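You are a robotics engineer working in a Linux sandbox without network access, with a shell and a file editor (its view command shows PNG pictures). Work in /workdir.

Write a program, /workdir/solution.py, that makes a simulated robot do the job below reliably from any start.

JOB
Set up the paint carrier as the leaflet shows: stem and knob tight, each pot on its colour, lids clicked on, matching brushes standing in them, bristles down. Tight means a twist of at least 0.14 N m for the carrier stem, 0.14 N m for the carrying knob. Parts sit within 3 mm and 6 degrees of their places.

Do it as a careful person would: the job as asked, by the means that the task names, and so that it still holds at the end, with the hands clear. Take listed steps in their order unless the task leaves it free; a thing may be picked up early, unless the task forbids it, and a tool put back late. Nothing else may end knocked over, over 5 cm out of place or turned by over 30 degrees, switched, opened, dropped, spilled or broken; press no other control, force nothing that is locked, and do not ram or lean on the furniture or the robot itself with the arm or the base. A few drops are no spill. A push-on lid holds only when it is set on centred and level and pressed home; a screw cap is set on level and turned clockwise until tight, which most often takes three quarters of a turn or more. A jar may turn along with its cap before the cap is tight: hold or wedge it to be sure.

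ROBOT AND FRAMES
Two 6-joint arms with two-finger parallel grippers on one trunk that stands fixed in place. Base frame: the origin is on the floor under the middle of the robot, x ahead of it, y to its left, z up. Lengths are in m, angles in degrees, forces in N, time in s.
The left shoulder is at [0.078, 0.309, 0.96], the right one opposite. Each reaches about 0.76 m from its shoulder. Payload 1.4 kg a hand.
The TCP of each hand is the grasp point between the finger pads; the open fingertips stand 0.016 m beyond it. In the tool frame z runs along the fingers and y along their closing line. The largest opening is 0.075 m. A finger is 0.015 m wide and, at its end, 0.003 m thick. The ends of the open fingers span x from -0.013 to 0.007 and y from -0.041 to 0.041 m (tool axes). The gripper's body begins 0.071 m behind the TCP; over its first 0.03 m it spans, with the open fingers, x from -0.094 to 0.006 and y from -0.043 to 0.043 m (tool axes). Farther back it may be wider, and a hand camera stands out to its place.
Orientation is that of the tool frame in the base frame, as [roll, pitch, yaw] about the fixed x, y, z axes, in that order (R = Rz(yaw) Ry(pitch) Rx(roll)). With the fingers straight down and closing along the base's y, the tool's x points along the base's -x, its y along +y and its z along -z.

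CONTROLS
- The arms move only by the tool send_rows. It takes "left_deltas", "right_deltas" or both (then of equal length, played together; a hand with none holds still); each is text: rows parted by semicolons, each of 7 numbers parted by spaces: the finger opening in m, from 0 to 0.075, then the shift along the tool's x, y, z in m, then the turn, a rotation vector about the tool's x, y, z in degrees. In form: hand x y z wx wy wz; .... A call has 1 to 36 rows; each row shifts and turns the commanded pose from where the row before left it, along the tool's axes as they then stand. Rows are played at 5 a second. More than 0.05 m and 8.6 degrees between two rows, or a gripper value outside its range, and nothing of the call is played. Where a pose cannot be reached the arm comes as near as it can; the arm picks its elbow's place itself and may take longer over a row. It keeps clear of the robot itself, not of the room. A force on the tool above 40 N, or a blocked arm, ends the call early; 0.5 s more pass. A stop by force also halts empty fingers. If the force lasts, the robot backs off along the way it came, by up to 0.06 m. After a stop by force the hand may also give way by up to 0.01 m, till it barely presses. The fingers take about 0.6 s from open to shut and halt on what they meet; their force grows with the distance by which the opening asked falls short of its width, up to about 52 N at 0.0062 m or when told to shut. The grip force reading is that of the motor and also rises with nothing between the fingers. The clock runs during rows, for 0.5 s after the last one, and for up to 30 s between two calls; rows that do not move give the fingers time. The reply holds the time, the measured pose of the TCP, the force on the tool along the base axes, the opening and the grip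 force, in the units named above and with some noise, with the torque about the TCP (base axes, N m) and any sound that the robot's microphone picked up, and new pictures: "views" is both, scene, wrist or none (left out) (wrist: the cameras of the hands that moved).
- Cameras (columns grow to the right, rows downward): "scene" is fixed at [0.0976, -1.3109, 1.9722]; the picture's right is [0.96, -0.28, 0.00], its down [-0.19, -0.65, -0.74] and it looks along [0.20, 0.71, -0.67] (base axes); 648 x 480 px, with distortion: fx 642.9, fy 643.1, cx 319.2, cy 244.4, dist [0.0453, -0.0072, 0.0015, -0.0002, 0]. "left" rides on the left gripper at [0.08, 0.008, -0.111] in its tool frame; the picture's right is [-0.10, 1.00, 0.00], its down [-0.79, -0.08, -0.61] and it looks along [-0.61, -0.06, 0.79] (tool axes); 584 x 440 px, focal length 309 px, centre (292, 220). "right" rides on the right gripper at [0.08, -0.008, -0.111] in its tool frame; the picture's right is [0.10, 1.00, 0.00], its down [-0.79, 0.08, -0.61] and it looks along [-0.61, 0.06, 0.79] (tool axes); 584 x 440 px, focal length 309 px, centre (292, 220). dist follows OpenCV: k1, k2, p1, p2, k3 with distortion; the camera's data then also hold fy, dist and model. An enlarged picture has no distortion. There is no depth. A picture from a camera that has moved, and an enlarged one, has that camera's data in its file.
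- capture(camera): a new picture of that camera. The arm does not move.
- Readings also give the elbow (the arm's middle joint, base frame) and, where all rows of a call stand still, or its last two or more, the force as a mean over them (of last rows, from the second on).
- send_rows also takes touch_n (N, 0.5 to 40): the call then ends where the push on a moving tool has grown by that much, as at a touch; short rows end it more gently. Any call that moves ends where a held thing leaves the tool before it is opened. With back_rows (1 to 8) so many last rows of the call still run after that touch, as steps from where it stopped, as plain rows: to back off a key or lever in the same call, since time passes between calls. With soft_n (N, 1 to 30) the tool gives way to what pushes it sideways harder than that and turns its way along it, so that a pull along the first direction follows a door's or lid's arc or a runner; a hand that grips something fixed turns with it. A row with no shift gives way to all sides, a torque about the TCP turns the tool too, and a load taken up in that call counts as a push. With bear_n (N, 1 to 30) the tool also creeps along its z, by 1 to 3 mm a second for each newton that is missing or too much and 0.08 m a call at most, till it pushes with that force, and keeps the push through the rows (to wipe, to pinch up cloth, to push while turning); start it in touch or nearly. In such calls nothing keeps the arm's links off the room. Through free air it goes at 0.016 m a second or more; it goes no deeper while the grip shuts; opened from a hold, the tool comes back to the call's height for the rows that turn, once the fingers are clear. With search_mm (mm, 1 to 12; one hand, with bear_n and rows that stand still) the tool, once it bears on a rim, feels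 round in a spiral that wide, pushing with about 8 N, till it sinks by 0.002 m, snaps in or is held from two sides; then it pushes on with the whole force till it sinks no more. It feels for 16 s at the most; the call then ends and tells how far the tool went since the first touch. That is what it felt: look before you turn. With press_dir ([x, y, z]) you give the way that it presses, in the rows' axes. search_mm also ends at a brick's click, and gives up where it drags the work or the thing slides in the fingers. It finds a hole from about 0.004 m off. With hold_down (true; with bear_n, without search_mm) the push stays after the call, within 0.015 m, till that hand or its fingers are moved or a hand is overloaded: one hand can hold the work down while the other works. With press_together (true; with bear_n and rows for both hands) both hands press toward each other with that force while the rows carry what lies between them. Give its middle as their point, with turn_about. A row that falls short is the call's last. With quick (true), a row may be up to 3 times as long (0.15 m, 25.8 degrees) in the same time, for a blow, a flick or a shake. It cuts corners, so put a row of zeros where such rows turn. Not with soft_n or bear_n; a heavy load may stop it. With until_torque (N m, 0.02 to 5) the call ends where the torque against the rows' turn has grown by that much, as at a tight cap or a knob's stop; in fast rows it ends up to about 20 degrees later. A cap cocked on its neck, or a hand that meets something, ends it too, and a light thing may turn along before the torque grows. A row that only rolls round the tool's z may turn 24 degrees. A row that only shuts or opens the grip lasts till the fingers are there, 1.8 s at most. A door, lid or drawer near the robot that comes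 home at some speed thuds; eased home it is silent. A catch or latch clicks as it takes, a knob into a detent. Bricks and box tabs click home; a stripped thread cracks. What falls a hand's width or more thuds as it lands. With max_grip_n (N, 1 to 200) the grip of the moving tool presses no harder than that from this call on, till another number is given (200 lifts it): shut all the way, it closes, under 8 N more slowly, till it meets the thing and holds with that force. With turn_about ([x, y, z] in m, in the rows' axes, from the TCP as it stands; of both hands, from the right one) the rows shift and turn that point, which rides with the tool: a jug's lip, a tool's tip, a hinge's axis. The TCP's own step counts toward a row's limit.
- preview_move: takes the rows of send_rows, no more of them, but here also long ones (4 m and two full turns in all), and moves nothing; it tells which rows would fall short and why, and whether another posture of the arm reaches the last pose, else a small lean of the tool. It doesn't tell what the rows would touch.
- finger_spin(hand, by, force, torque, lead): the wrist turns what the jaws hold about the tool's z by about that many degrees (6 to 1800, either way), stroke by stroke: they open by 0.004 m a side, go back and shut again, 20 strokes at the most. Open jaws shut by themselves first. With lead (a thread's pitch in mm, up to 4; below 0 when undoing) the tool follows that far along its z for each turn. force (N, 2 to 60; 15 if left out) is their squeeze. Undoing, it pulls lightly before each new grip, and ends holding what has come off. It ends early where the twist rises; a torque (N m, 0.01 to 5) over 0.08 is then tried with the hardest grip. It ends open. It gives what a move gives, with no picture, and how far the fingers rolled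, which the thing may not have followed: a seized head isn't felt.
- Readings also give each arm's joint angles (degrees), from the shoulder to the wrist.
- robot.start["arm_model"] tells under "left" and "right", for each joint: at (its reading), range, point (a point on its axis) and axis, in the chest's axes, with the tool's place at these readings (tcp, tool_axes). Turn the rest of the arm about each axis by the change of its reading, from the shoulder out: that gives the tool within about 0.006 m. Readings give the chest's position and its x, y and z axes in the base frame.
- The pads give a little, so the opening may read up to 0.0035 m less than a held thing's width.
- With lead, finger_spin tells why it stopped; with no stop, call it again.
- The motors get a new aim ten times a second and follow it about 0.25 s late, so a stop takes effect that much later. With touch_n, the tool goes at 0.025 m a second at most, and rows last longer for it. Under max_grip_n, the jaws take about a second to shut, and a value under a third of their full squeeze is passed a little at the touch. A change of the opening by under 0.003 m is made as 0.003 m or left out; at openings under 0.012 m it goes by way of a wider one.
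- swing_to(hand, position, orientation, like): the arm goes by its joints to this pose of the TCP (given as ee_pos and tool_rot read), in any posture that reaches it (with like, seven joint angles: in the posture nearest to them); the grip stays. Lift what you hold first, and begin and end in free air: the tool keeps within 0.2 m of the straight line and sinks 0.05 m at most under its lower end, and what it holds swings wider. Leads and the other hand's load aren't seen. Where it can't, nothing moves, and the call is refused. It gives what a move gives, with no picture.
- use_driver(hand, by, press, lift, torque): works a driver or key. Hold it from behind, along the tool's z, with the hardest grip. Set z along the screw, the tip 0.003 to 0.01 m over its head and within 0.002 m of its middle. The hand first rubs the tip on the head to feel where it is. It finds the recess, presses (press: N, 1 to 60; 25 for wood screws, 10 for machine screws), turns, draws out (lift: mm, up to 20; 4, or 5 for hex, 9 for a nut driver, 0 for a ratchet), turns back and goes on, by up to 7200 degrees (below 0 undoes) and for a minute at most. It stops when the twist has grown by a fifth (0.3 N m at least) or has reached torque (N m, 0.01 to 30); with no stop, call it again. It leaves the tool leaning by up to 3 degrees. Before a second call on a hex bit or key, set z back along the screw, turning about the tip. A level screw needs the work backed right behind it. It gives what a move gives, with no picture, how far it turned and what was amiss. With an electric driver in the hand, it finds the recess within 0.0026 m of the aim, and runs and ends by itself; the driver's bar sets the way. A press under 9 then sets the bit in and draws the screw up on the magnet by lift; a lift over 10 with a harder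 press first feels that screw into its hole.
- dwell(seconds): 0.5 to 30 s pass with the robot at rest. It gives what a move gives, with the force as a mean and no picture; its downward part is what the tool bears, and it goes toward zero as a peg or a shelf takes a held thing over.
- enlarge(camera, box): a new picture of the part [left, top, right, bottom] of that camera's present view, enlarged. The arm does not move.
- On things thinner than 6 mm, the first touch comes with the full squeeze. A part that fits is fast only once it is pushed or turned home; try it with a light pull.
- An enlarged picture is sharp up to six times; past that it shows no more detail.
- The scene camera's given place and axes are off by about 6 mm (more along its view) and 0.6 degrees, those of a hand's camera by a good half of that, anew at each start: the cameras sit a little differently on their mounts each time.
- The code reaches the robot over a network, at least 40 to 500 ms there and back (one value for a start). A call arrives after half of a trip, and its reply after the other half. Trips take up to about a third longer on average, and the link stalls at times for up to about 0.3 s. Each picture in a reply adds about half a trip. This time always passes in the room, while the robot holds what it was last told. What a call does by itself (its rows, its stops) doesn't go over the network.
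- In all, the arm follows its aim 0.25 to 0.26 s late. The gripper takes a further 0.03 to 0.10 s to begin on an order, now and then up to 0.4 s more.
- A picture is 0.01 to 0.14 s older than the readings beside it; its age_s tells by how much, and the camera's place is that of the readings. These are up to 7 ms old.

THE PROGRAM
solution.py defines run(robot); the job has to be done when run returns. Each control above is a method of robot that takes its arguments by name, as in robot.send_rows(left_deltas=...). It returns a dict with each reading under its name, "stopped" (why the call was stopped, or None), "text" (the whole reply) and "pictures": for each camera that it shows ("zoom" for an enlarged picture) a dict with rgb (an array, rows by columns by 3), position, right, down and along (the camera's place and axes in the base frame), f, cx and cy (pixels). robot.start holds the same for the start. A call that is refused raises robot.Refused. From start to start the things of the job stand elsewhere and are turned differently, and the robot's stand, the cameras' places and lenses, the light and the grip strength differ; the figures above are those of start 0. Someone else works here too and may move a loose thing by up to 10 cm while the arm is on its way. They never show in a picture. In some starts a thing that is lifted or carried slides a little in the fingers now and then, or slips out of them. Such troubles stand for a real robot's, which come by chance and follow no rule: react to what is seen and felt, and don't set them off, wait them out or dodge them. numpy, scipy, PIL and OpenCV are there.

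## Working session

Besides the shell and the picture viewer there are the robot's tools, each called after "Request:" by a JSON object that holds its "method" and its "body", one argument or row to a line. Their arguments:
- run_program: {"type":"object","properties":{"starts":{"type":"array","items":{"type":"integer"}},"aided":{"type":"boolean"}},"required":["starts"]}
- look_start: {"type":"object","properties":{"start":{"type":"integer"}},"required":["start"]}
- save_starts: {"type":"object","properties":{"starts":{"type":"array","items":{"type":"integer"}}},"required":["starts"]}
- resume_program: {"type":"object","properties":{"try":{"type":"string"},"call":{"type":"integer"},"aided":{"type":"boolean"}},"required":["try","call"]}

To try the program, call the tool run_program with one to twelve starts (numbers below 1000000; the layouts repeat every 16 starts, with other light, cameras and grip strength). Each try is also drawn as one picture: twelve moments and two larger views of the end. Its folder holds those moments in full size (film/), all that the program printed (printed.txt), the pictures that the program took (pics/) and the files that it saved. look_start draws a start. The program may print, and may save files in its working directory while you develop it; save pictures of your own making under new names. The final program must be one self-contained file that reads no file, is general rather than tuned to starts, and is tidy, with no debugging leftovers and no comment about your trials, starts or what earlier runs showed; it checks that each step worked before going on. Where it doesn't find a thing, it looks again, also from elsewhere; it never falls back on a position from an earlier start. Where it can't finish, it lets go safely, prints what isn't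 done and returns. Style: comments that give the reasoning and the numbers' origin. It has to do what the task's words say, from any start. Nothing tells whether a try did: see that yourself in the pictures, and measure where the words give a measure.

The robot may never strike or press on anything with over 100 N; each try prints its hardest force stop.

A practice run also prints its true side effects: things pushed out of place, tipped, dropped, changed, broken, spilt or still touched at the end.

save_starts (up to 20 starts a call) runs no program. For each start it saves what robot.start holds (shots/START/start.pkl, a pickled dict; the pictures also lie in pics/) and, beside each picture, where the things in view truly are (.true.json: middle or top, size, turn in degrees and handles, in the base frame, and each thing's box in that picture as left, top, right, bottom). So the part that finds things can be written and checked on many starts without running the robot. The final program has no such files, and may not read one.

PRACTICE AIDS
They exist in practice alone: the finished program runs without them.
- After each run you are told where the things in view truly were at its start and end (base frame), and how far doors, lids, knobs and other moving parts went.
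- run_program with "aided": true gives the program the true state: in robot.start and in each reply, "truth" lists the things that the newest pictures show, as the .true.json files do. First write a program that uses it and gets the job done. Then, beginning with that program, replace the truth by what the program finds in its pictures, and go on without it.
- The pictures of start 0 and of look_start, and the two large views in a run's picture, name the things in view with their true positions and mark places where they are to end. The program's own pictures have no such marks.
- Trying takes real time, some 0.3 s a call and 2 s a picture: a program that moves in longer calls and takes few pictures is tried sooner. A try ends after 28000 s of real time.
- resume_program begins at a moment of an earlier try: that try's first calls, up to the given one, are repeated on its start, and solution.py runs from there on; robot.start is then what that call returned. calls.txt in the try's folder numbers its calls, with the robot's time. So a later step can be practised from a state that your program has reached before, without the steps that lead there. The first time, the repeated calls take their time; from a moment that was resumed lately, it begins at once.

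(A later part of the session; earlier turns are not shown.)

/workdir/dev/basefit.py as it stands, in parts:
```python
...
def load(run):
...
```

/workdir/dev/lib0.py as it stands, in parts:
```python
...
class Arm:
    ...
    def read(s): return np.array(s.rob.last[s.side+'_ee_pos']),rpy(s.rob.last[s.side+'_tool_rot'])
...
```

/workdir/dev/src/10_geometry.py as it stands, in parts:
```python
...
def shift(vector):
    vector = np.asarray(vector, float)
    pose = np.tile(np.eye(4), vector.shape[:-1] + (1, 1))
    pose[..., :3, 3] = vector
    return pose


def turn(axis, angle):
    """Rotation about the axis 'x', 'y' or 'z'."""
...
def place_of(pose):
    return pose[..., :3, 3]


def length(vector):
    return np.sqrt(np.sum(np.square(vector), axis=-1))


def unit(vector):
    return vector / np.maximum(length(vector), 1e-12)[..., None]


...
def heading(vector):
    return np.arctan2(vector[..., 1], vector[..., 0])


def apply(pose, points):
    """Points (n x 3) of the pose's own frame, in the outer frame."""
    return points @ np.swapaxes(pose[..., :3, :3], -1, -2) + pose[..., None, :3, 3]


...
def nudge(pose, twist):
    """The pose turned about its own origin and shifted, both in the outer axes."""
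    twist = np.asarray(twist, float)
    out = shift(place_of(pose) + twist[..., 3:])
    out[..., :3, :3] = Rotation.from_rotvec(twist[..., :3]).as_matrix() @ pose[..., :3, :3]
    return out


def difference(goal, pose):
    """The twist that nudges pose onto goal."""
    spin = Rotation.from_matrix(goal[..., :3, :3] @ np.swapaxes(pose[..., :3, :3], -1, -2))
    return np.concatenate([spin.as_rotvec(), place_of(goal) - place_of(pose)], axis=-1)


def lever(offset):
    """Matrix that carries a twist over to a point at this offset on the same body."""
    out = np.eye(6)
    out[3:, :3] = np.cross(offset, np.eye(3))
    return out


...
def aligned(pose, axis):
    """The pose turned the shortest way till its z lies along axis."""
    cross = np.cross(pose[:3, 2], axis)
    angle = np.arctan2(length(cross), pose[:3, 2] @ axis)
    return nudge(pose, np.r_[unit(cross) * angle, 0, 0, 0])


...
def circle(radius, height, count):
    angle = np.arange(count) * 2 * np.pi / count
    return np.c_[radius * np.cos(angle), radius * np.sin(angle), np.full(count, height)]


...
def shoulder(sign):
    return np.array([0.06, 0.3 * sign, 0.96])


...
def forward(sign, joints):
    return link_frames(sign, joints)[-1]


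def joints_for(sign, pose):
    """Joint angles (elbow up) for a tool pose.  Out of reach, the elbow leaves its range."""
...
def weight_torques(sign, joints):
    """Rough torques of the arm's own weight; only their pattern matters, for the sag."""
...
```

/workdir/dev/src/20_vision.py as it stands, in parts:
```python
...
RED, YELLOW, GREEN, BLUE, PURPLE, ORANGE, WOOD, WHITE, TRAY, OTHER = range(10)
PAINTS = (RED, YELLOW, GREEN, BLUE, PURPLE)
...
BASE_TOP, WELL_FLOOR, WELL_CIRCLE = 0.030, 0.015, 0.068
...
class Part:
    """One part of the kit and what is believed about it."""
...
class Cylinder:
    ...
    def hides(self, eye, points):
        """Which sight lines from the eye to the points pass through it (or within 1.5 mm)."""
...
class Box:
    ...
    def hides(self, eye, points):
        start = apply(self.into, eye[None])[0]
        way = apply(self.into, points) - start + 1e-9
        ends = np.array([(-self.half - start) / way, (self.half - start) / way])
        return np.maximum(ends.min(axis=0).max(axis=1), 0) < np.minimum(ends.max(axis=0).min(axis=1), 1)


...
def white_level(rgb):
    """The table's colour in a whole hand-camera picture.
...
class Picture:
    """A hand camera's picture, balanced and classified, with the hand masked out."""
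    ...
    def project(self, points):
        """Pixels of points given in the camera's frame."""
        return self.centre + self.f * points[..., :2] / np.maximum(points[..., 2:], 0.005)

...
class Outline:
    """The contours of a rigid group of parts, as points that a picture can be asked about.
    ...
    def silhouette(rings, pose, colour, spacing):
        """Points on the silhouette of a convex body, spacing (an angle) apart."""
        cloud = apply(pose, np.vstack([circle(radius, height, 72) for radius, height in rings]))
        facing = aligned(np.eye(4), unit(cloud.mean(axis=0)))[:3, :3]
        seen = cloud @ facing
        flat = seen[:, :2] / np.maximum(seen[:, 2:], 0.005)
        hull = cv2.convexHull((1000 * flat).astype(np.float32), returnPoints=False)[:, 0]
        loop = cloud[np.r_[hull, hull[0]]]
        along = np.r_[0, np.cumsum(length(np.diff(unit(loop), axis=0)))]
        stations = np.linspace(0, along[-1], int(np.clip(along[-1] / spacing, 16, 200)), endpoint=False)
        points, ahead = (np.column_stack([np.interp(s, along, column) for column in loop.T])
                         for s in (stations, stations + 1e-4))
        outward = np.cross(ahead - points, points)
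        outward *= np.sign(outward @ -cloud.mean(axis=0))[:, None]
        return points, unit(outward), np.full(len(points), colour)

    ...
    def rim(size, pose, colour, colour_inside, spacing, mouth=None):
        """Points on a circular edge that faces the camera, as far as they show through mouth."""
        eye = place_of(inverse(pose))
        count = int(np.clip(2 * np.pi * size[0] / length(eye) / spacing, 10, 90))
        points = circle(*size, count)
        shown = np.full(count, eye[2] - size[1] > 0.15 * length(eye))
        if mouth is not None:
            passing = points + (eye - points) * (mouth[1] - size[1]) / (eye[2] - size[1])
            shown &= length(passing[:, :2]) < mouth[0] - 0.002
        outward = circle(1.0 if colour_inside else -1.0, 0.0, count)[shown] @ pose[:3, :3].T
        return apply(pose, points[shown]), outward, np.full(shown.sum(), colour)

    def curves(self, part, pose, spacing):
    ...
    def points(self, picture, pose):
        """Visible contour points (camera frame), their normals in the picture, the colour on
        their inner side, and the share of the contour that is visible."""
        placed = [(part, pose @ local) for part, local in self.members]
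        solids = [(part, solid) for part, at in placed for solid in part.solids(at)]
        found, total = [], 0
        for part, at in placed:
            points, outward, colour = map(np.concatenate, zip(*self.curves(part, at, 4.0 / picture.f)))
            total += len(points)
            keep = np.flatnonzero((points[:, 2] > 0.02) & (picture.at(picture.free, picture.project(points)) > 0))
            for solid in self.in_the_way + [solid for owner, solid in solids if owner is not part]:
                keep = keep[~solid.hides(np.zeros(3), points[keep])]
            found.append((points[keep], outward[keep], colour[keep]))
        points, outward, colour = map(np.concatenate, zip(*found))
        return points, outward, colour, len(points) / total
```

```bash
cd /workdir/dev/src; python3 - <<'EOF'
s=open('20_vision.py').read()
s=s.replace('''        outward = circle(1.0 if colour_inside else -1.0, 0.0, count)[shown] @ pose[:3, :3].T
        return apply(pose, points[shown]), outward, np.full(shown.sum(), colour)
''','''        tangents = np.cross(UP, points[shown]) @ pose[:3, :3].T
        points = apply(pose, points[shown])
        outward = np.cross(points, tangents) * (1 if colour_inside else -1)
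        return points, outward, np.full(len(points), colour)
''').replace("return points, unit(outward), np.full(len(points), colour)","return points, outward, np.full(len(points), colour)").replace("        return points, outward, colour, len(points) / total\n","        return points, unit(outward[:, :2]), colour, len(points) / total\n")
s+='''
    def slide(self, picture, pose, spread):
        """Rough fit: slides the outline over the picture to where the colours agree best.
        spread is the covariance of the pose.  Gives the agreement (0 to 1) and the new pose."""
        points, normal, colour, _ = self.points(picture, pose)
        if len(points) < 8:
            return 0.0, pose
        every = 1 + len(points) // 160
        points, normal, colour = points[::every], normal[::every], colour[::every]
        moves = pixel_motion(picture, np.tile(points.mean(axis=0), (2, 1)), np.eye(2), pose)
        doubt = moves @ spread @ moves.T + 0.5 * np.eye(2)
        reach = np.clip(3 * np.sqrt(np.diag(doubt)), 3, 110)
        step = max(1.0, reach.max() / 18)
        axes = [step * np.arange(-(r // step), r // step + 1) for r in reach]
        offsets = np.stack(np.meshgrid(*axes), axis=-1).reshape(-1, 2)
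        pixels = picture.project(points) + offsets[:, None]
        inner, outer = (picture.at(picture.label, pixels + way * (1.5 + step / 2) * normal) == colour
                        for way in (-1, 1))
        agreement = np.mean(inner * np.where(outer, 0.3, 1.0), axis=1)
        best = np.argmax(agreement - 0.003 * np.sum(offsets @ inverse(doubt) * offsets, axis=1))
        return agreement[best], nudge(pose, spread @ moves.T @ np.linalg.solve(doubt, offsets[best]))

    def fit(self, pictures, guess, spread):
        """The pose at which the outline lies on the edges of all pictures, or None."""
        _, pose = self.slide(pictures[0], guess, spread)
        if length(place_of(pose) - place_of(guess)) > 0.004:
            _, pose = self.slide(pictures[0], pose, spread / 9)
        stiffness = inverse(spread)
        for reach in (6.0, 4.0, 2.5, 2.0):
            rows, gaps, scale, total = [], [], [], 0
            for picture in pictures:
                points, normal, colour, _ = self.points(picture, pose)
                if len(points):
                    zoom = np.sqrt(picture.f / pictures[0].f)
                    gap, valid = find_edges(picture, picture.project(points), normal, colour, reach * zoom)
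                    rows.append(pixel_motion(picture, points, normal, pose)[valid])
                    gaps.append(gap[valid])
                    scale.append(np.full(valid.sum(), zoom * reach / 3.5))
                    total += len(points)
            if sum(map(len, gaps)) < 8:
                return None
            rows, gaps, scale = map(np.concatenate, (rows, gaps, scale))
            twist, pull = np.zeros(6), stiffness @ difference(guess, pose)
            for softness in (3, 1.5, 1, 1):
                # Cauchy weights; an edge point is good to about 0.6 px, neighbours not independent.
                weight = 1 / (1 + ((gaps - rows @ twist) / (softness * scale)) ** 2) / 0.6 ** 2
                information = (rows.T * weight) @ rows
                twist = np.linalg.solve(information + stiffness, (rows.T * weight) @ gaps + pull)
            pose, left = nudge(pose, twist), gaps - rows @ twist
        return Match(pose, information, (rows.T * weight) @ left, np.sum(np.abs(left) < 2 * scale) / total)


class Match:
    """A fitted pose (camera frame), what the edges alone say about a twist of it (information
    and gradient), and the share of the outline that lies on an edge."""

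    def __init__(self, pose, information, gradient, support):
        self.pose, self.information, self.gradient, self.support = pose, information, gradient, support


def pixel_motion(picture, points, directions, pose):
    """How far each point's pixel moves along its direction for a twist of the pose."""
    slope = np.c_[directions, -np.sum(directions * points[:, :2], axis=1) / points[:, 2]]
    slope *= picture.f / points[:, 2:]
    return np.c_[np.cross(points - place_of(pose), slope), slope]


def find_edges(picture, pixels, normal, colour, reach):
    """Distance along each normal to the nearest clear edge with the right colour inside."""
    offsets = 0.5 * np.arange(-int(2 * reach) - 6, int(2 * reach) + 7)
    probes = (pixels[:, None] + normal[:, None] * offsets[:, None]).astype(np.float32)
    rgb = cv2.remap(picture.rgb, probes[..., 0], probes[..., 1], cv2.INTER_CUBIC,
                    borderMode=cv2.BORDER_REPLICATE)
    contrast = length(np.gradient(rgb, 0.5, axis=1))
    own = picture.at(picture.label, probes) == colour[:, None]
    before, here, after = contrast[:, 5:-7], contrast[:, 6:-6], contrast[:, 7:-5]
    score = np.sqrt(np.minimum(here, 0.15)) * np.exp(-0.5 * (offsets[6:-6] / reach) ** 2)
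    score *= (here >= before) & (here > after) & (here > 0.015) & (own[:, :-12] | own[:, 2:-10])
    score *= np.where(own[:, 11:-1], 0.45, 1.0)
    index = np.arange(len(pixels)), score.argmax(axis=1)
    bend = np.minimum(before[index] - 2 * here[index] + after[index], -1e-9)
    gap = offsets[6 + index[1]] + 0.25 * np.clip((before[index] - after[index]) / bend, -1, 1)
    return gap, score[index] > 0
'''
open('20_vision.py','w').write(s)
EOF
cat > 30_world.py <<'EOF'


# ======================================================================================
# What is where.  The arms' readings are off by millimetres and degrees, so one Kalman
# filter holds both the errors of the two arms and the places of the parts, and every
# picture refines both.  Its frame is the base frame, lifted so that the table is z = 0.
# ======================================================================================

USUAL_TABLE_HEIGHT = 0.74       # first guess only: the filter measures the height

# The unknowns of one arm: joint zeros, sag (per N m, joints 2 to 5), scale of the gear
# play, twist of the arm's foot, twist of the camera on its mount, and a leftover twist
# of the tool that is drawn anew for each picture.  Means and spreads come from fitting
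# this model to views of the carrier base, widened to cover the errors in the data sheet.
ZERO, SAG, PLAY, FOOT, MOUNT, LEFTOVER = (slice(a, b) for a, b in
                                          ((0, 6), (6, 10), (10, 11), (11, 17), (17, 23), (23, 29)))
ARM_MEAN = np.r_[np.zeros(6), np.array([0.04, -0.03, 0.28, 0.1]) * DEG, 1.0, np.zeros(18)]
ARM_SPREAD = np.r_[np.array([0.4, 0.4, 0.4, 2.5, 2.5, 2.5, 0.03, 0.05, 0.15, 0.4]) * DEG, 0.25,
                   [0.6 * DEG] * 3, [9 * MM] * 3, [0.25 * DEG] * 3, [2.2 * MM] * 3,
                   [0.15 * DEG] * 3, [0.7 * MM] * 3]
PLAY_BY_TRAVEL = np.array([0.12, 0.04, 0.0, 0.01, 0.055, 0.04]) * DEG
PLAY_BY_WEIGHT = np.array([0.0, 0.0, 0.0, 0.15, 0.12, 0.0]) * DEG


def level_spread(xy, z=0.0, yaw=0.0, tilt=0.0):
    """Covariance of a twist from standard deviations."""
    return np.diag(np.square([tilt, tilt, yaw, xy, xy, z]))


def into_axes(pose, spread):
    """A twist's covariance, from outer axes into those of the pose."""
    both = block_diag(pose[:3, :3], pose[:3, :3])
    return both.T @ spread @ both


class World:
    def __init__(self):
        self.base, self.stem, self.knob = Part("base", WOOD), Part("stem", WOOD), Part("knob", ORANGE)
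        self.pots = [Part("pot", paint) for paint in PAINTS]
        self.lids = [Part("lid", WHITE) for _ in PAINTS]
        self.brushes = [Part("brush", paint) for paint in PAINTS]
        self.parts = [self.base, self.stem, self.knob] + self.pots + self.lids + self.brushes
        self.leaflet = []
        size = len(ARM_MEAN)
        self.slot = {side: slice(i * size, (i + 1) * size) for i, side in enumerate(SIDES)}
        self.slot.update({part: slice(2 * size + 6 * i, 2 * size + 6 * i + 6)
                          for i, part in enumerate(self.parts)})
        self.errors = {side: ARM_MEAN.copy() for side in SIDES}
        self.spread = np.diag(np.r_[ARM_SPREAD, ARM_SPREAD, np.zeros(6 * len(self.parts))] ** 2)
        heights = [FOOT.stop - 1, size + FOOT.stop - 1]
        self.spread[np.ix_(heights, heights)] += 0.02 ** 2

    # ---- the parts -------------------------------------------------------------------

    def fitted(self):
        return [part for part in self.parts if part.state == "fitted"]

    def members(self, part):
        """What moves as one with this part."""
        riders = self.fitted() if part is self.base else []
        return [(part, np.eye(4))] + [(rider, rider.pose) for rider in riders]

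    def pose_of(self, part):
        return self.base.pose @ part.pose if part.state == "fitted" else part.pose

    def solids(self, without=(), frame=np.eye(4)):
        """All parts that are not in a hand.  A lost part counts where it was last seen."""
        return [solid for part in self.parts
                if part.pose is not None and part.state != "held" and part not in without
                for solid in part.solids(inverse(frame) @ self.pose_of(part))]

    def loosen(self, part, xy, yaw):
        """Note that a part may have been pushed about."""
        self.spread[self.slot[part], self.slot[part]] += level_spread(xy, yaw=yaw)

    def put(self, part, pose, spread):
        """Start afresh on a loose part."""
        slot = self.slot[part]
        self.spread[slot, :] = self.spread[:, slot] = 0.0
        self.spread[slot, slot] = spread
        part.state, part.pose, part.misses = "loose", pose, 0

    # ---- the filter ------------------------------------------------------------------

    def begin_picture(self, arm):
        """Forget the last picture's leftover twist, and let the arm's model drift a little,
        as it fits only locally."""
        slot = self.slot[arm.side]
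        fresh = slice(slot.start + LEFTOVER.start, slot.stop)
        self.spread[fresh, :] = self.spread[:, fresh] = 0.0
        self.errors[arm.side][LEFTOVER] = 0.0
        drift = np.zeros(len(ARM_MEAN))
        drift[FOOT], drift[LEFTOVER] = [0.01 * DEG] * 3 + [0.08 * MM] * 3, ARM_SPREAD[LEFTOVER]
        self.spread[slot, slot] += np.diag(drift ** 2)

    def sensitivity(self, arm, part):
        """How the part's pose in the camera changes with each unknown of the filter."""
        errors, step = self.errors[arm.side], 1e-5
        camera = arm.camera()
        moves = difference(arm.camera(errors + step * np.eye(len(errors))), camera).T / step
        out = np.zeros((6, len(self.spread)))
        out[:, self.slot[arm.side]] = -lever(place_of(part.pose) - place_of(camera)) @ moves
        out[:, self.slot[part]] = np.eye(6)
        return block_diag(camera[:3, :3], camera[:3, :3]).T @ out

    def absorb(self, arm, part, match):
        """Kalman update with a fitted outline.  False, and no change, if it is too surprising."""
        strength, directions = np.linalg.eigh(match.information)
        root = np.sqrt(np.maximum(strength, 1.0))
        rows = root[:, None] * directions.T
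        surprise = (directions.T @ match.gradient / root
                    - rows @ difference(inverse(arm.camera()) @ part.pose, match.pose))
        # Errors that all edge points share: 0.2 px of blur on the size gives the one in depth.
        sight = place_of(match.pose)
        depth = sight * (0.002 + 0.2 * length(sight) / (arm.focal * max(part.radius, 0.02)))
        shared = block_diag(np.eye(3) * ((0.2 if part is self.base else 1.0) * DEG) ** 2,
                            np.eye(3) * (0.0012 * length(sight)) ** 2 + np.outer(depth, depth))
        link = rows @ self.sensitivity(arm, part)
        expected = inverse(link @ self.spread @ link.T + rows @ shared @ rows.T + np.eye(6))
        if surprise @ expected @ surprise > 30:
            return False
        gain = self.spread @ link.T @ expected
        change = gain @ surprise
        self.spread -= gain @ link @ self.spread
        self.spread = (self.spread + self.spread.T) / 2
        for side in SIDES:
            self.errors[side] += change[self.slot[side]]
        for other in self.parts:
            if other.state == "loose":
                other.pose = nudge(other.pose, change[self.slot[other]])
        return True

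    # ---- pictures --------------------------------------------------------------------

    def outline(self, arm, members):
        """The outline of these parts, with all that may stand between them and this camera."""
        camera, own = arm.camera(), [part for part, _ in members]
        in_the_way = self.solids(own, camera)
        if arm.holding is not None and arm.holding not in own:
            in_the_way += arm.holding.solids(inverse(arm.mount()) @ arm.holding.pose)
        return Outline(members, in_the_way)

    def observe(self, arm, pictures):
        """Take in the pictures from one camera pose.  Gives the parts that they confirm."""
        self.begin_picture(arm)
        eye = place_of(arm.camera())
        loose = sorted((part for part in self.parts if part.state == "loose"),
                       key=lambda part: length(place_of(part.pose) - eye) - part.radius)
        seen = [part for part in loose if self.track(arm, pictures, part)]
        return seen + [part for part in self.parts if part not in seen
                       and (part.state == "lost" or part.state == "loose" and part.misses)
                       and self.discover(arm, pictures[0], part)]

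    def track(self, arm, pictures, part):
        """Measure a loose part where it is expected; count a miss if it is not there."""
        camera = arm.camera()
        guess = inverse(camera) @ part.pose
        outline = self.outline(arm, self.members(part))
        points, _, _, shown = outline.points(pictures[0], guess)
        if len(points) < (60 if part is self.base else 14) or shown < (0.15 if part is self.base else 0.45):
            return False
        link = self.sensitivity(arm, part)
        spread = 2 * link @ self.spread @ link.T + level_spread(1.5 * MM, 1.5 * MM, 1.5 * DEG, 1.5 * DEG)
        match = outline.fit(pictures, guess, spread)
        if match and match.support > 0.55:
            for _ in range(2):
                if self.absorb(arm, part, match):
                    part.misses = 0
                    return True
                self.loosen(part, 0.01, 10 * DEG)
        part.misses += 1
        return False

    def discover(self, arm, picture, part):
        """Search the whole picture for a part."""
        camera = arm.camera()
        outline = self.outline(arm, self.members(part))
        blind = np.sqrt(np.diag(self.spread)[self.slot[arm.side]][FOOT][-1])
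        spread = into_axes(camera, level_spread(0.004 + 0.15 * part.radius, 0.002 + blind, 6 * DEG,
                                                1.5 * DEG + 2 * blind))
        slid = sorted((outline.slide(picture, inverse(camera) @ pose, spread)
                       for pose in self.guesses(camera, picture, part)), key=lambda item: -item[0])
        matches = [outline.fit([picture], pose, spread) for agreement, pose in slid[:3] if agreement > 0.25]
        matches = [match for match in matches if match and self.convincing(outline, picture, part, match)]
        if not matches:
            return False
        match = max(matches, key=lambda match: match.support)
        before = part.state, part.pose, part.misses, self.spread.copy()
        self.put(part, resting(part, camera @ match.pose),
                 level_spread(0.03, 0.0 if part is self.base else 0.003, 20 * DEG))
        if self.absorb(arm, part, match):
            return True
        part.state, part.pose, part.misses, self.spread = before
        return False

    @staticmethod
    def convincing(outline, picture, part, match):
        points, _, colour, shown = outline.points(picture, match.pose)
        if part.kind == "base":
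            return match.support > 0.65 and shown > 0.3 and len(set(colour) & set(PAINTS)) >= 2
        return match.support > 0.72 and shown > 0.65 and len(points) >= 16

    def guesses(self, camera, picture, part):
        """Resting poses that could explain the patches of the part's colour."""
        known = self.solids([other for other in self.parts if other.misses or other.state == "lost"]
                            + [member for member, _ in self.members(part)])
        eye = place_of(camera)
        for pixels in patches(picture, part):
            rays = picture.rays(pixels) @ camera[:3, :3].T
            if rays[:, 2].max() > -0.1:
                continue
            middle = {"base": BASE_TOP, "brush": 0.014}.get(part.kind, part.height / 2 + 0.003)
            points = eye + rays * ((middle - eye[2]) / rays[:, 2:])
            centre = np.median(points, axis=0)
            area = len(pixels) * (apply(inverse(camera), centre[None])[0, 2] / picture.f) ** 2
            if not (0.3 < area / (2 * part.radius * max(part.height, part.radius)) < 5
                    and centre[0] > 0.1 and length(centre - eye) < 0.75):
                continue
            if part is not self.base and any(solid.hides(eye, centre[None])[0] for solid in known + self.leaflet):
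                continue
            if part is self.base:
                yield from shift(centre - middle * UP) @ turn("z", np.arange(0, 360, 12) * DEG)
            elif part.kind == "brush":
                along = heading(np.linalg.svd(points - centre, full_matrices=False)[2][0])
                for yaw in (along, along + np.pi):
                    yield shift(centre) @ turn("z", yaw) @ turn("y", np.pi / 2) @ shift(-0.085 * UP)
            else:
                yield shift(centre - part.height / 2 * UP)


def patches(picture, part):
    """Pixels of each connected patch that could be this part."""
    mask = ((picture.label == part.colour) & (picture.free > 0)).astype(np.uint8)
    mask = cv2.morphologyEx(mask, cv2.MORPH_OPEN, np.ones((3, 3), np.uint8))
    count, index, stats, _ = cv2.connectedComponentsWithStats(mask, connectivity=4)
    for i in range(1, count):
        if stats[i, cv2.CC_STAT_AREA] > 80:
            yield np.argwhere(index == i)[:, ::-1]


def resting(part, pose):
    """The nearest pose in which the part rests on the table or on a tray."""
    if part.kind == "brush":
        pose = aligned(pose, unit(pose[:3, 2] * [1, 1, 0]))
        pose[2, 3] = 0.016
    else:
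        pose = aligned(pose, UP)
        pose[2, 3] = 0.0 if part.kind == "base" else 0.003
    return pose
EOF
cat > 40_arm.py <<'EOF'


# ======================================================================================
# One arm: its readings, its true pose as the filter has it, and its moves.
# ======================================================================================

class Arm:
    def __init__(self, side, world, start):
        self.side, self.sign, self.world = side, SIDES[side], world
        self.holding = None
        self.slack = np.zeros(6)        # side of the gear play that each joint rests on, -1 to 1
        self.take_readings(start)
        self.aim = self.read.copy()     # the commanded joint angles
        self.grip = WIDE_OPEN
        shot = start["pictures"][side]
        self.focal = shot["f"]
        self.nominal_mount = inverse(forward(self.sign, self.read)) @ camera_pose(shot)

    def take_readings(self, reply):
        pose = shift(reply[self.side + "_ee_pos"])
        pose[:3, :3] = Rotation.from_euler("xyz", reply[self.side + "_tool_rot"], degrees=True).as_matrix()
        self.read = joints_for(self.sign, pose)
        self.weight = weight_torques(self.sign, self.read)
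        self.opening = reply[self.side + "_opening"]
        self.force = np.array(reply[self.side + "_contact_force"], float)
        self.torque = np.array(reply[self.side + "_torque"], float)

    # ---- from readings to the truth; errors may be a stack of the filter's unknowns -------

    def joint_errors(self, errors):
        out = errors[..., ZERO] + errors[..., PLAY] * (PLAY_BY_WEIGHT * np.tanh(self.weight / 0.1)
                                                       - PLAY_BY_TRAVEL * self.slack)
        out[..., 1:5] += errors[..., SAG] * self.weight[1:5]
        return out

    def foot(self, errors):
        """Carries the base frame of this arm's readings into the world."""
        at = shoulder(self.sign)
        return nudge(shift(at - USUAL_TABLE_HEIGHT * UP), errors[..., FOOT]) @ shift(-at)

    def tool(self, errors=None):
        errors = self.world.errors[self.side] if errors is None else errors
        pose = self.foot(errors) @ forward(self.sign, self.read + self.joint_errors(errors))
        return pose @ nudge(np.eye(4), errors[..., LEFTOVER])

    def mount(self, errors=None):
        errors = self.world.errors[self.side] if errors is None else errors
        return nudge(self.nominal_mount, errors[..., MOUNT])

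    def camera(self, errors=None):
        return self.tool(errors) @ self.mount(errors)


def camera_pose(shot):
    pose = shift(shot["position"])
    pose[:3, :3] = Rotation.from_matrix(np.c_[shot["right"], shot["down"], shot["along"]]).as_matrix()
    return pose
EOF
cd /workdir; cat > dev/build.sh <<'EOF'
cd /workdir; cat dev/src/[0-9]*.py > dev/sol.py
EOF
sh dev/build.sh; cat > dev/t_vis.py <<'EOF'
import sys,pickle,time,json; sys.path.insert(0,'/workdir/dev')
from sol import *
np.set_printoptions(linewidth=200,suppress=True,precision=2)
def draw(W,arm,pic):
    im=np.clip(pic.rgb[...,::-1]*255,0,255).astype(np.uint8).copy()
    cs,_=cv2.findContours(pic.free,cv2.RETR_LIST,cv2.CHAIN_APPROX_SIMPLE); cv2.drawContours(im,cs,-1,(0,160,0),1)
    for p in W.parts:
        if p.state=='loose': T=inverse(arm.camera())@p.pose
        elif p is arm.holding: T=inverse(arm.mount())@p.pose
        else: continue
        for u in pic.project(W.outline(arm,W.members(p)).points(pic,T)[0]): cv2.circle(im,(int(u[0]*16),int(u[1]*16)),11,(0,0,255) if p.misses else (255,255,0),-1,cv2.LINE_AA,4)
    return im
def go(run,verbose=True,cb=None):
    log=pickle.load(open(run+'/log.pkl','rb'))
    W=World(); A={s:Arm(s,W,log[0][2]) for s in SIDES}; ims=[]
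    for i,(n,k,r) in enumerate(log):
        if 'left_ee_pos' in r:
            for a in A.values(): q=a.read; a.take_readings(r); a.slack=np.clip(a.slack+(a.read-q)/(.12*DEG),-1,1)
        for s in SIDES:
            if s in r['pictures']:
                a=A[s]; t=time.time(); shots=[r['pictures'][s]]
                if i+1<len(log) and log[i+1][0]=='enlarge' and log[i+1][1]['camera']==s: shots.append(log[i+1][2]['pictures']['zoom'])
                w=white_level(shots[0]['rgb']); pics=[Picture(x,w,inverse(a.mount()),a.opening) for x in shots]
                seen=W.observe(a,pics)
                if verbose: print(i,s,'%.2f'%(time.time()-t),len(seen),'known',sum(p.state=='loose' for p in W.parts),'miss',[str(p) for p in W.parts if p.misses],W.errors[s][LEFTOVER]/([DEG]*3+[MM]*3))
                if cb: cb(W,a,pics,seen)
                ims.append(draw(W,a,pics[0]))
    return W,A,log,ims
if __name__=='__main__':
    W,A,log,ims=go(sys.argv[1])
    T=[t for l in log for t in l[2].get('truth',[])]
    for p in W.parts:
        if p.pose is None: print(p,'lost'); continue
        c=apply(p.pose,UP[None]*p.height/2)[0]+.74*UP; t=min(T,key=lambda t:length(t['centre']-c)); print(p,t['name'],(c-t['centre'])*1000,'z %.1f'%(p.pose[2,3]*1000))
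    for s in SIDES: e=W.errors[s]; print(s,e[:10]/DEG,e[PLAY],e[11:23]/(([DEG]*3+[MM]*3)*2))
    sel=[ims[int(i)] for i in sys.argv[2:]]
    if sel: cv2.imwrite('dev/m.png',np.vstack([np.hstack(sel[i:i+3]) for i in range(0,len(sel),3)]))
EOF
python3 dev/t_vis.py runs/005_start15 1 3 7
```

```text
0 left 0.28 4 known 4 miss [] [-0.01  0.01 -0.   -0.01 -0.01 -0.01]
0 right 0.72 11 known 13 miss [] [-0.01 -0.    0.    0.01 -0.03 -0.  ]
3 right 0.15 6 known 14 miss [] [ 0.01  0.01 -0.09 -0.11  0.03  0.29]
4 right 0.15 6 known 16 miss [] [ 0.01 -0.04  0.    0.19 -0.13  0.12]
5 right 0.08 1 known 16 miss [] [-0.04 -0.03  0.03 -0.05  0.02 -0.05]
6 right 0.11 4 known 16 miss [] [ 0.   -0.02 -0.02  0.09 -0.    0.28]
8 left 0.22 12 known 16 miss [] [-0.01  0.03  0.02 -0.02 -0.08 -0.03]
9 left 0.15 4 known 16 miss ['yellow brush', 'purple brush'] [-0.02 -0.01 -0.05  0.1   0.05  0.15]
10 left 0.12 3 known 16 miss ['yellow brush', 'purple brush'] [ 0.05 -0.05 -0.04 -0.19 -0.09  0.04]
11 left 0.14 4 known 16 miss ['yellow brush', 'purple brush'] [ 0.16 -0.04  0.07 -0.17 -0.7   0.49]
13 right 0.28 4 known 18 miss ['yellow brush', 'purple brush'] [ 0.03  0.06  0.03 -0.39 -0.17 -0.06]
15 right 0.19 4 known 18 miss [] [-0.08  0.02 -0.03  0.4   0.29  0.19]
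17 right 0.21 5 known 18 miss [] [ 0.01 -0.08 -0.01  0.18 -0.09  0.11]
19 right 0.22 4 known 18 miss ['red brush', 'blue brush'] [-0.08 -0.   -0.05  0.18  0.1  -0.03]
21 right 0.27 8 known 18 miss ['blue brush'] [ 0.05  0.02 -0.17  0.01  0.48 -0.7 ]
23 right 0.28 9 known 18 miss [] [-0.03  0.08 -0.12  0.89  0.41 -0.81]
25 right 0.29 10 known 18 miss [] [-0.06  0.02  0.11  0.23  0.28  0.27]
27 right 0.31 5 known 18 miss [] [ 0.13  0.1  -0.04 -0.69  0.3   0.06]
29 right 0.22 5 known 18 miss [] [-0.09  0.22 -0.09 -0.57  0.1   0.33]
31 right 0.22 5 known 18 miss [] [ 0.01  0.05  0.    0.32  0.46 -0.02]
33 right 0.32 8 known 18 miss [] [-0.06 -0.01 -0.11  0.66  0.76 -0.3 ]
35 right 0.22 5 known 18 miss [] [ 0.05  0.1  -0.09 -0.13  0.94  0.41]
37 right 0.28 8 known 18 miss [] [ 0.01 -0.05 -0.13  0.02  0.81  0.11]
40 left 0.26 7 known 18 miss [] [-0.06 -0.03  0.06 -0.38  0.02  0.25]
42 left 0.23 6 known 18 miss [] [ 0.02 -0.02 -0.05 -0.25 -0.12  0.35]
44 left 0.25 6 known 18 miss [] [ 0.04 -0.05 -0.01  0.38  0.36  0.27]
46 left 0.25 7 known 18 miss [] [ 0.01 -0.02 -0.05  0.12  0.56  0.53]
48 left 0.21 4 known 18 miss [] [-0.06  0.01 -0.03 -0.12  0.05  0.36]
50 left 0.25 7 known 18 miss [] [ 0.07 -0.05  0.01  0.21 -0.31 -0.05]
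52 left 0.19 4 known 18 miss [] [-0.05 -0.04  0.08 -0.3   0.25  0.27]
54 left 0.23 6 known 18 miss [] [-0.02  0.   -0.08 -0.69 -0.49  0.22]
56 left 0.27 8 known 18 miss ['yellow brush'] [-0.1  -0.02  0.05 -0.22 -0.28 -0.05]
58 left 0.17 4 known 18 miss ['yellow brush'] [-0.05  0.08  0.05 -0.21 -0.19 -0.47]
60 left 0.19 4 known 18 miss ['base', 'yellow brush'] [ 0.    0.1  -0.02  0.76 -0.14 -0.2 ]
62 left 0.20 6 known 18 miss ['yellow brush'] [ 0.17  0.06 -0.11  0.57  0.28 -0.53]
base carrier base [ 8.1  -2.21 -6.  ] z 0.0
stem carrier stem [ 1.76  4.04 -5.43] z 4.6
knob funnel lid [ 10.17 -89.     9.32] z 6.3
red pot red pot [1.3  6.29 1.11] z 5.1
yellow pot yellow pot [1.32 3.46 1.42] z 5.4
green pot green pot [3.45 6.8  0.53] z 0.5
blue pot blue pot [0.   5.5  1.52] z 5.5
purple pot purple pot [2.35 4.82 0.9 ] z 4.9
lid funnel lid [-0.63  4.72  1.53] z 5.5
lid funnel lid [-0.07  3.34  1.47] z 5.5
lid funnel lid [ 3.87 -2.57  2.28] z 6.3
lid funnel lid [ 3.19 -1.62  1.98] z 6.0
lid funnel lid [ 3.21 -1.62  1.96] z 6.0
red brush red stubby brush [ 6.97 -1.84 -0.01] z 16.0
yellow brush yellow stubby brush [ 10.16 -20.17   0.78] z 16.8
green brush green stubby brush [ 5.46 -1.85  1.25] z 17.2
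blue brush blue stubby brush [ 7.16 -2.33  0.32] z 16.3
purple brush purple stubby brush [ 7.96 -3.41  0.52] z 16.5
left [ 0.07  0.06 -0.27  1.45  2.58  2.17  0.03 -0.07  0.23  0.34] [0.81] [ 0.07  0.   -0.18  2.38  1.14  0.01  0.31  0.25  0.    2.36 -1.03 -0.98]
right [-0.    0.03 -0.14 -0.08 -2.14 -0.35  0.04 -0.08  0.22 -0.09] [0.74] [-0.19  0.19 -0.01  2.45 -6.32  1.94  0.03  0.01  0.01  1.39 -0.7  -2.02]
```

```bash
cd /workdir; ls; ls dev dev/src runs; cat dev/build.sh; wc -l dev/src/*.py; cat dev/src/10_geometry.py
```

```text
dev
pics
runs
shots
solution.py
start0
dev:
__pycache__
basefit.py
basefit2.py
build.sh
col.py
errfit.py
errfit2.py
fk1.py
grip.py
lib0.py
m.png
mont.py
plat.py
poses.pkl
prof.py
sc0.png
sc1.png
sc2.png
sc3.png
sol.py
src
stiff.py
t_vis.py

dev/src:
10_geometry.py
20_vision.py
30_world.py
40_arm.py

runs:
002_start12
003_start9
004_start15
004_start6
005_start15
cd /workdir; cat dev/src/[0-9]*.py > dev/sol.py
  236 dev/src/10_geometry.py
  320 dev/src/20_vision.py
  249 dev/src/30_world.py
   57 dev/src/40_arm.py
  862 total
import itertools

import cv2
import numpy as np
from scipy.linalg import block_diag
from scipy.spatial.transform import Rotation

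MM = 0.001
DEG = np.pi / 180
UP = np.array([0.0, 0.0, 1.0])


# ======================================================================================
# Poses.  A pose is a 4 x 4 matrix, a twist is (rotation vector, shift).  Most helpers
# also take stacks of them.
# ======================================================================================

def shift(vector):
    vector = np.asarray(vector, float)
    pose = np.tile(np.eye(4), vector.shape[:-1] + (1, 1))
    pose[..., :3, 3] = vector
    return pose


def turn(axis, angle):
    """Rotation about the axis 'x', 'y' or 'z'."""
    angle = np.asarray(angle, float)
    i, j = {"x": (1, 2), "y": (2, 0), "z": (0, 1)}[axis]
    pose = np.tile(np.eye(4), angle.shape + (1, 1))
    pose[..., i, i] = pose[..., j, j] = np.cos(angle)
    pose[..., j, i] = np.sin(angle)
    pose[..., i, j] = -np.sin(angle)
    return pose


inverse = np.linalg.inv


def place_of(pose):
    return pose[..., :3, 3]


def length(vector):
    return np.sqrt(np.sum(np.square(vector), axis=-1))


def unit(vector):
    return vector / np.maximum(length(vector), 1e-12)[..., None]


def wrap(angle):
    return (angle + np.pi) % (2 * np.pi) - np.pi


def heading(vector):
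    return np.arctan2(vector[..., 1], vector[..., 0])


def apply(pose, points):
    """Points (n x 3) of the pose's own frame, in the outer frame."""
    return points @ np.swapaxes(pose[..., :3, :3], -1, -2) + pose[..., None, :3, 3]


def raised(pose, height):
    return shift(np.multiply.outer(height, UP)) @ pose


def nudge(pose, twist):
    """The pose turned about its own origin and shifted, both in the outer axes."""
    twist = np.asarray(twist, float)
    out = shift(place_of(pose) + twist[..., 3:])
    out[..., :3, :3] = Rotation.from_rotvec(twist[..., :3]).as_matrix() @ pose[..., :3, :3]
    return out


def difference(goal, pose):
    """The twist that nudges pose onto goal."""
    spin = Rotation.from_matrix(goal[..., :3, :3] @ np.swapaxes(pose[..., :3, :3], -1, -2))
    return np.concatenate([spin.as_rotvec(), place_of(goal) - place_of(pose)], axis=-1)


def lever(offset):
    """Matrix that carries a twist over to a point at this offset on the same body."""
    out = np.eye(6)
    out[3:, :3] = np.cross(offset, np.eye(3))
    return out


def tilt_of(pose):
    return np.arccos(np.clip(pose[2, 2], -1, 1))


def aligned(pose, axis):
    """The pose turned the shortest way till its z lies along axis."""
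    cross = np.cross(pose[:3, 2], axis)
    angle = np.arctan2(length(cross), pose[:3, 2] @ axis)
    return nudge(pose, np.r_[unit(cross) * angle, 0, 0, 0])


def tool_pose(position, yaw, lean):
    """Tool with a level closing line that faces yaw (camera behind) and leans forward."""
    return shift(position) @ turn("z", yaw) @ turn("y", np.pi - np.asarray(lean))


def circle(radius, height, count):
    angle = np.arange(count) * 2 * np.pi / count
    return np.c_[radius * np.cos(angle), radius * np.sin(angle), np.full(count, height)]


def corners(low, high):
    return np.array(list(itertools.product(*zip(low, high))), float)


# ======================================================================================
# The robot's build.  Link lengths and ranges are those of robot.start["arm_model"], put
# in closed form; the hand's outline is measured in enlarged pictures of it.
# ======================================================================================

SIDES = {"left": 1, "right": -1}
SHOULDER_OUT, UPPER_ARM, WRIST_LINK = 0.020, 0.264, 0.074
FOREARM = np.array([-0.060, 0.0, 0.245])
WRIST_TO_TCP = np.array([0.044, 0.0, 0.1663])
# The elbow is straight at 14 degrees; nearer to that than 22 its angle is ill-conditioned.
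JOINT_LOW = np.array([-148, -88, 22, -88, 2, -118]) * DEG
JOINT_HIGH = np.array([173, 118, 175, 88, 178, 118]) * DEG

# A finger from tip to root: tool z, tool x of its front edge, thickness.
FINGER = np.array([[16, -6, 3], [0, -19, 6], [-20, -35, 11], [-42, -56, 19], [-52, -75, 24],
                   [-58, -96, 24], [-70, -96, 24]]) * MM
FINGER_BACK = 0.007
WIDE_OPEN = 0.075


def shoulder(sign):
    return np.array([0.06, 0.3 * sign, 0.96])


def link_frames(sign, joints):
    """Frames after each of the six joints, and that of the tool."""
    q = np.moveaxis(joints, -1, 0)
    steps = [shift(shoulder(sign)) @ turn("z", -sign * q[0]),
             shift([SHOULDER_OUT, 0, 0]) @ turn("y", q[1]),
             shift([0, 0, UPPER_ARM]) @ turn("y", q[2]),
             shift(FOREARM) @ turn("y", q[3]),
             shift([0, 0, WRIST_LINK]) @ turn("x", -sign * (q[4] - np.pi / 2)),
             turn("z", -sign * q[5]),
             shift(WRIST_TO_TCP)]
    return list(itertools.accumulate(steps, np.matmul))


def forward(sign, joints):
    return link_frames(sign, joints)[-1]


def joints_for(sign, pose):
    """Joint angles (elbow up) for a tool pose.  Out of reach, the elbow leaves its range."""
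    wrist = place_of(pose) - pose[..., :3, :3] @ WRIST_TO_TCP - shoulder(sign)
    swing = heading(wrist)
    axes = turn("z", -swing) @ pose
    pitch = np.arctan2(axes[..., 0, 2], axes[..., 2, 2]) % (2 * np.pi)
    sideways = np.arcsin(np.clip(axes[..., 1, 2], -1, 1))
    roll = np.arctan2(axes[..., 1, 0], axes[..., 1, 1])
    out = length(wrist[..., :2]) - SHOULDER_OUT - WRIST_LINK * np.sin(pitch)
    high = wrist[..., 2] - WRIST_LINK * np.cos(pitch)
    fore = length(FOREARM)
    cosine = (out ** 2 + high ** 2 - UPPER_ARM ** 2 - fore ** 2) / (2 * UPPER_ARM * fore)
    bend = np.arccos(np.clip(cosine, -1, 1))
    upper = np.arctan2(out, high) - np.arctan2(fore * np.sin(bend), UPPER_ARM + fore * np.cos(bend))
    elbow = bend + np.arctan2(-FOREARM[0], FOREARM[2])
    return np.stack([-sign * swing, upper, elbow, pitch - upper - elbow,
                     np.pi / 2 + sign * sideways, -sign * roll], axis=-1)


def joint_room(joints):
    """The least angle that any joint has left to its end."""
    return np.minimum(joints - JOINT_LOW, JOINT_HIGH - joints).min(axis=-1)


def joint_axes(sign, joints):
    """A point on each joint's axis, the axis, and the tool's pose."""
    frames = link_frames(sign, joints)
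    columns = zip(frames, (2, 1, 1, 1, 0, 2), (-sign, 1, 1, 1, -sign, -sign))
    axes = np.array([frame[:3, column] * way for frame, column, way in columns])
    return place_of(np.array(frames[:6])), axes, frames[6]


def weight_torques(sign, joints):
    """Rough torques of the arm's own weight; only their pattern matters, for the sag."""
    at, axes, tool = joint_axes(sign, joints)
    torques = np.zeros(6)
    for centre, kilograms, carriers in (((at[1] + at[2]) / 2, 1.5, 2), ((at[2] + at[3]) / 2, 1.0, 3),
                                        (at[4], 0.5, 4), (at[4] + 0.06 * tool[:3, 2], 1.1, 5)):
        moments = np.cross(centre - at[:carriers], -9.81 * kilograms * UP)
        torques[:carriers] += np.sum(axes[:carriers] * moments, axis=1)
    return torques


def finger_section(z):
    """Front edge and thickness of a finger at this tool z."""
    return [np.interp(-z, -FINGER[:, 0], FINGER[:, column]) for column in (1, 2)]


def hand_balls(sign, opening):
    """The hand as balls (x, y, z, radius) in the tool frame: fingers, body, camera."""
    balls = []
    for z in np.array([14.5, 8, 1, -7, -16, -26, -37, -49, -62]) * MM:
        front, thick = finger_section(z)
        count = 2 + int((FINGER_BACK - front - thick) / max(0.8 * thick, 0.008))
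        for x in np.linspace(FINGER_BACK - 0.4 * thick, front + 0.5 * thick, count):
            balls += [(x, way * (opening + thick) / 2, z, thick / 2) for way in (1, -1)]
    balls += [(x, y, -0.079, 0.011) for x in np.linspace(-0.086, -0.002, 5)
              for y in np.linspace(-0.035, 0.035, 5)]
    balls += [(-0.044, 0, z, 0.032) for z in (-0.11, -0.135, -0.16, -0.185)]
    balls += [(x, 0.008 * sign, -0.122, 0.009) for x in (0.0, 0.02, 0.04, 0.06)]
    balls += [(-0.080, 0, -0.098, 0.018), (0.087, 0.009 * sign, -0.120, 0.018)]
    return np.array(balls)


def link_balls(sign, joints):
    """Centres and radii of balls round the upper arm, forearm and wrist motors."""
    frames = link_frames(sign, joints)
    centres = [apply(frames[1], np.linspace([0, 0, 0.04], [0, 0, UPPER_ARM], 5)),
               apply(frames[2], np.linspace([FOREARM[0], 0, 0], FOREARM, 6)),
               apply(frames[3], np.array([[-0.045, 0, 0.04], [-0.045, 0, WRIST_LINK],
                                          [-0.075, 0, WRIST_LINK]]))]
    return np.concatenate(centres, axis=-2), np.full(14, 0.04)


def hand_blocks(opening):
    """Convex pieces of the hand (corner points, tool frame) that its own camera sees."""
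    blocks = [corners([-0.094, -0.045, -0.087], [0.007, 0.045, -0.066])]
    for way, pair in itertools.product((1, -1), zip(FINGER, FINGER[1:])):
        blocks.append(np.vstack([corners([front, way * opening / 2, z],
                                         [FINGER_BACK, way * (opening / 2 + thick), z])
                                 for z, front, thick in pair]))
    return blocks
```

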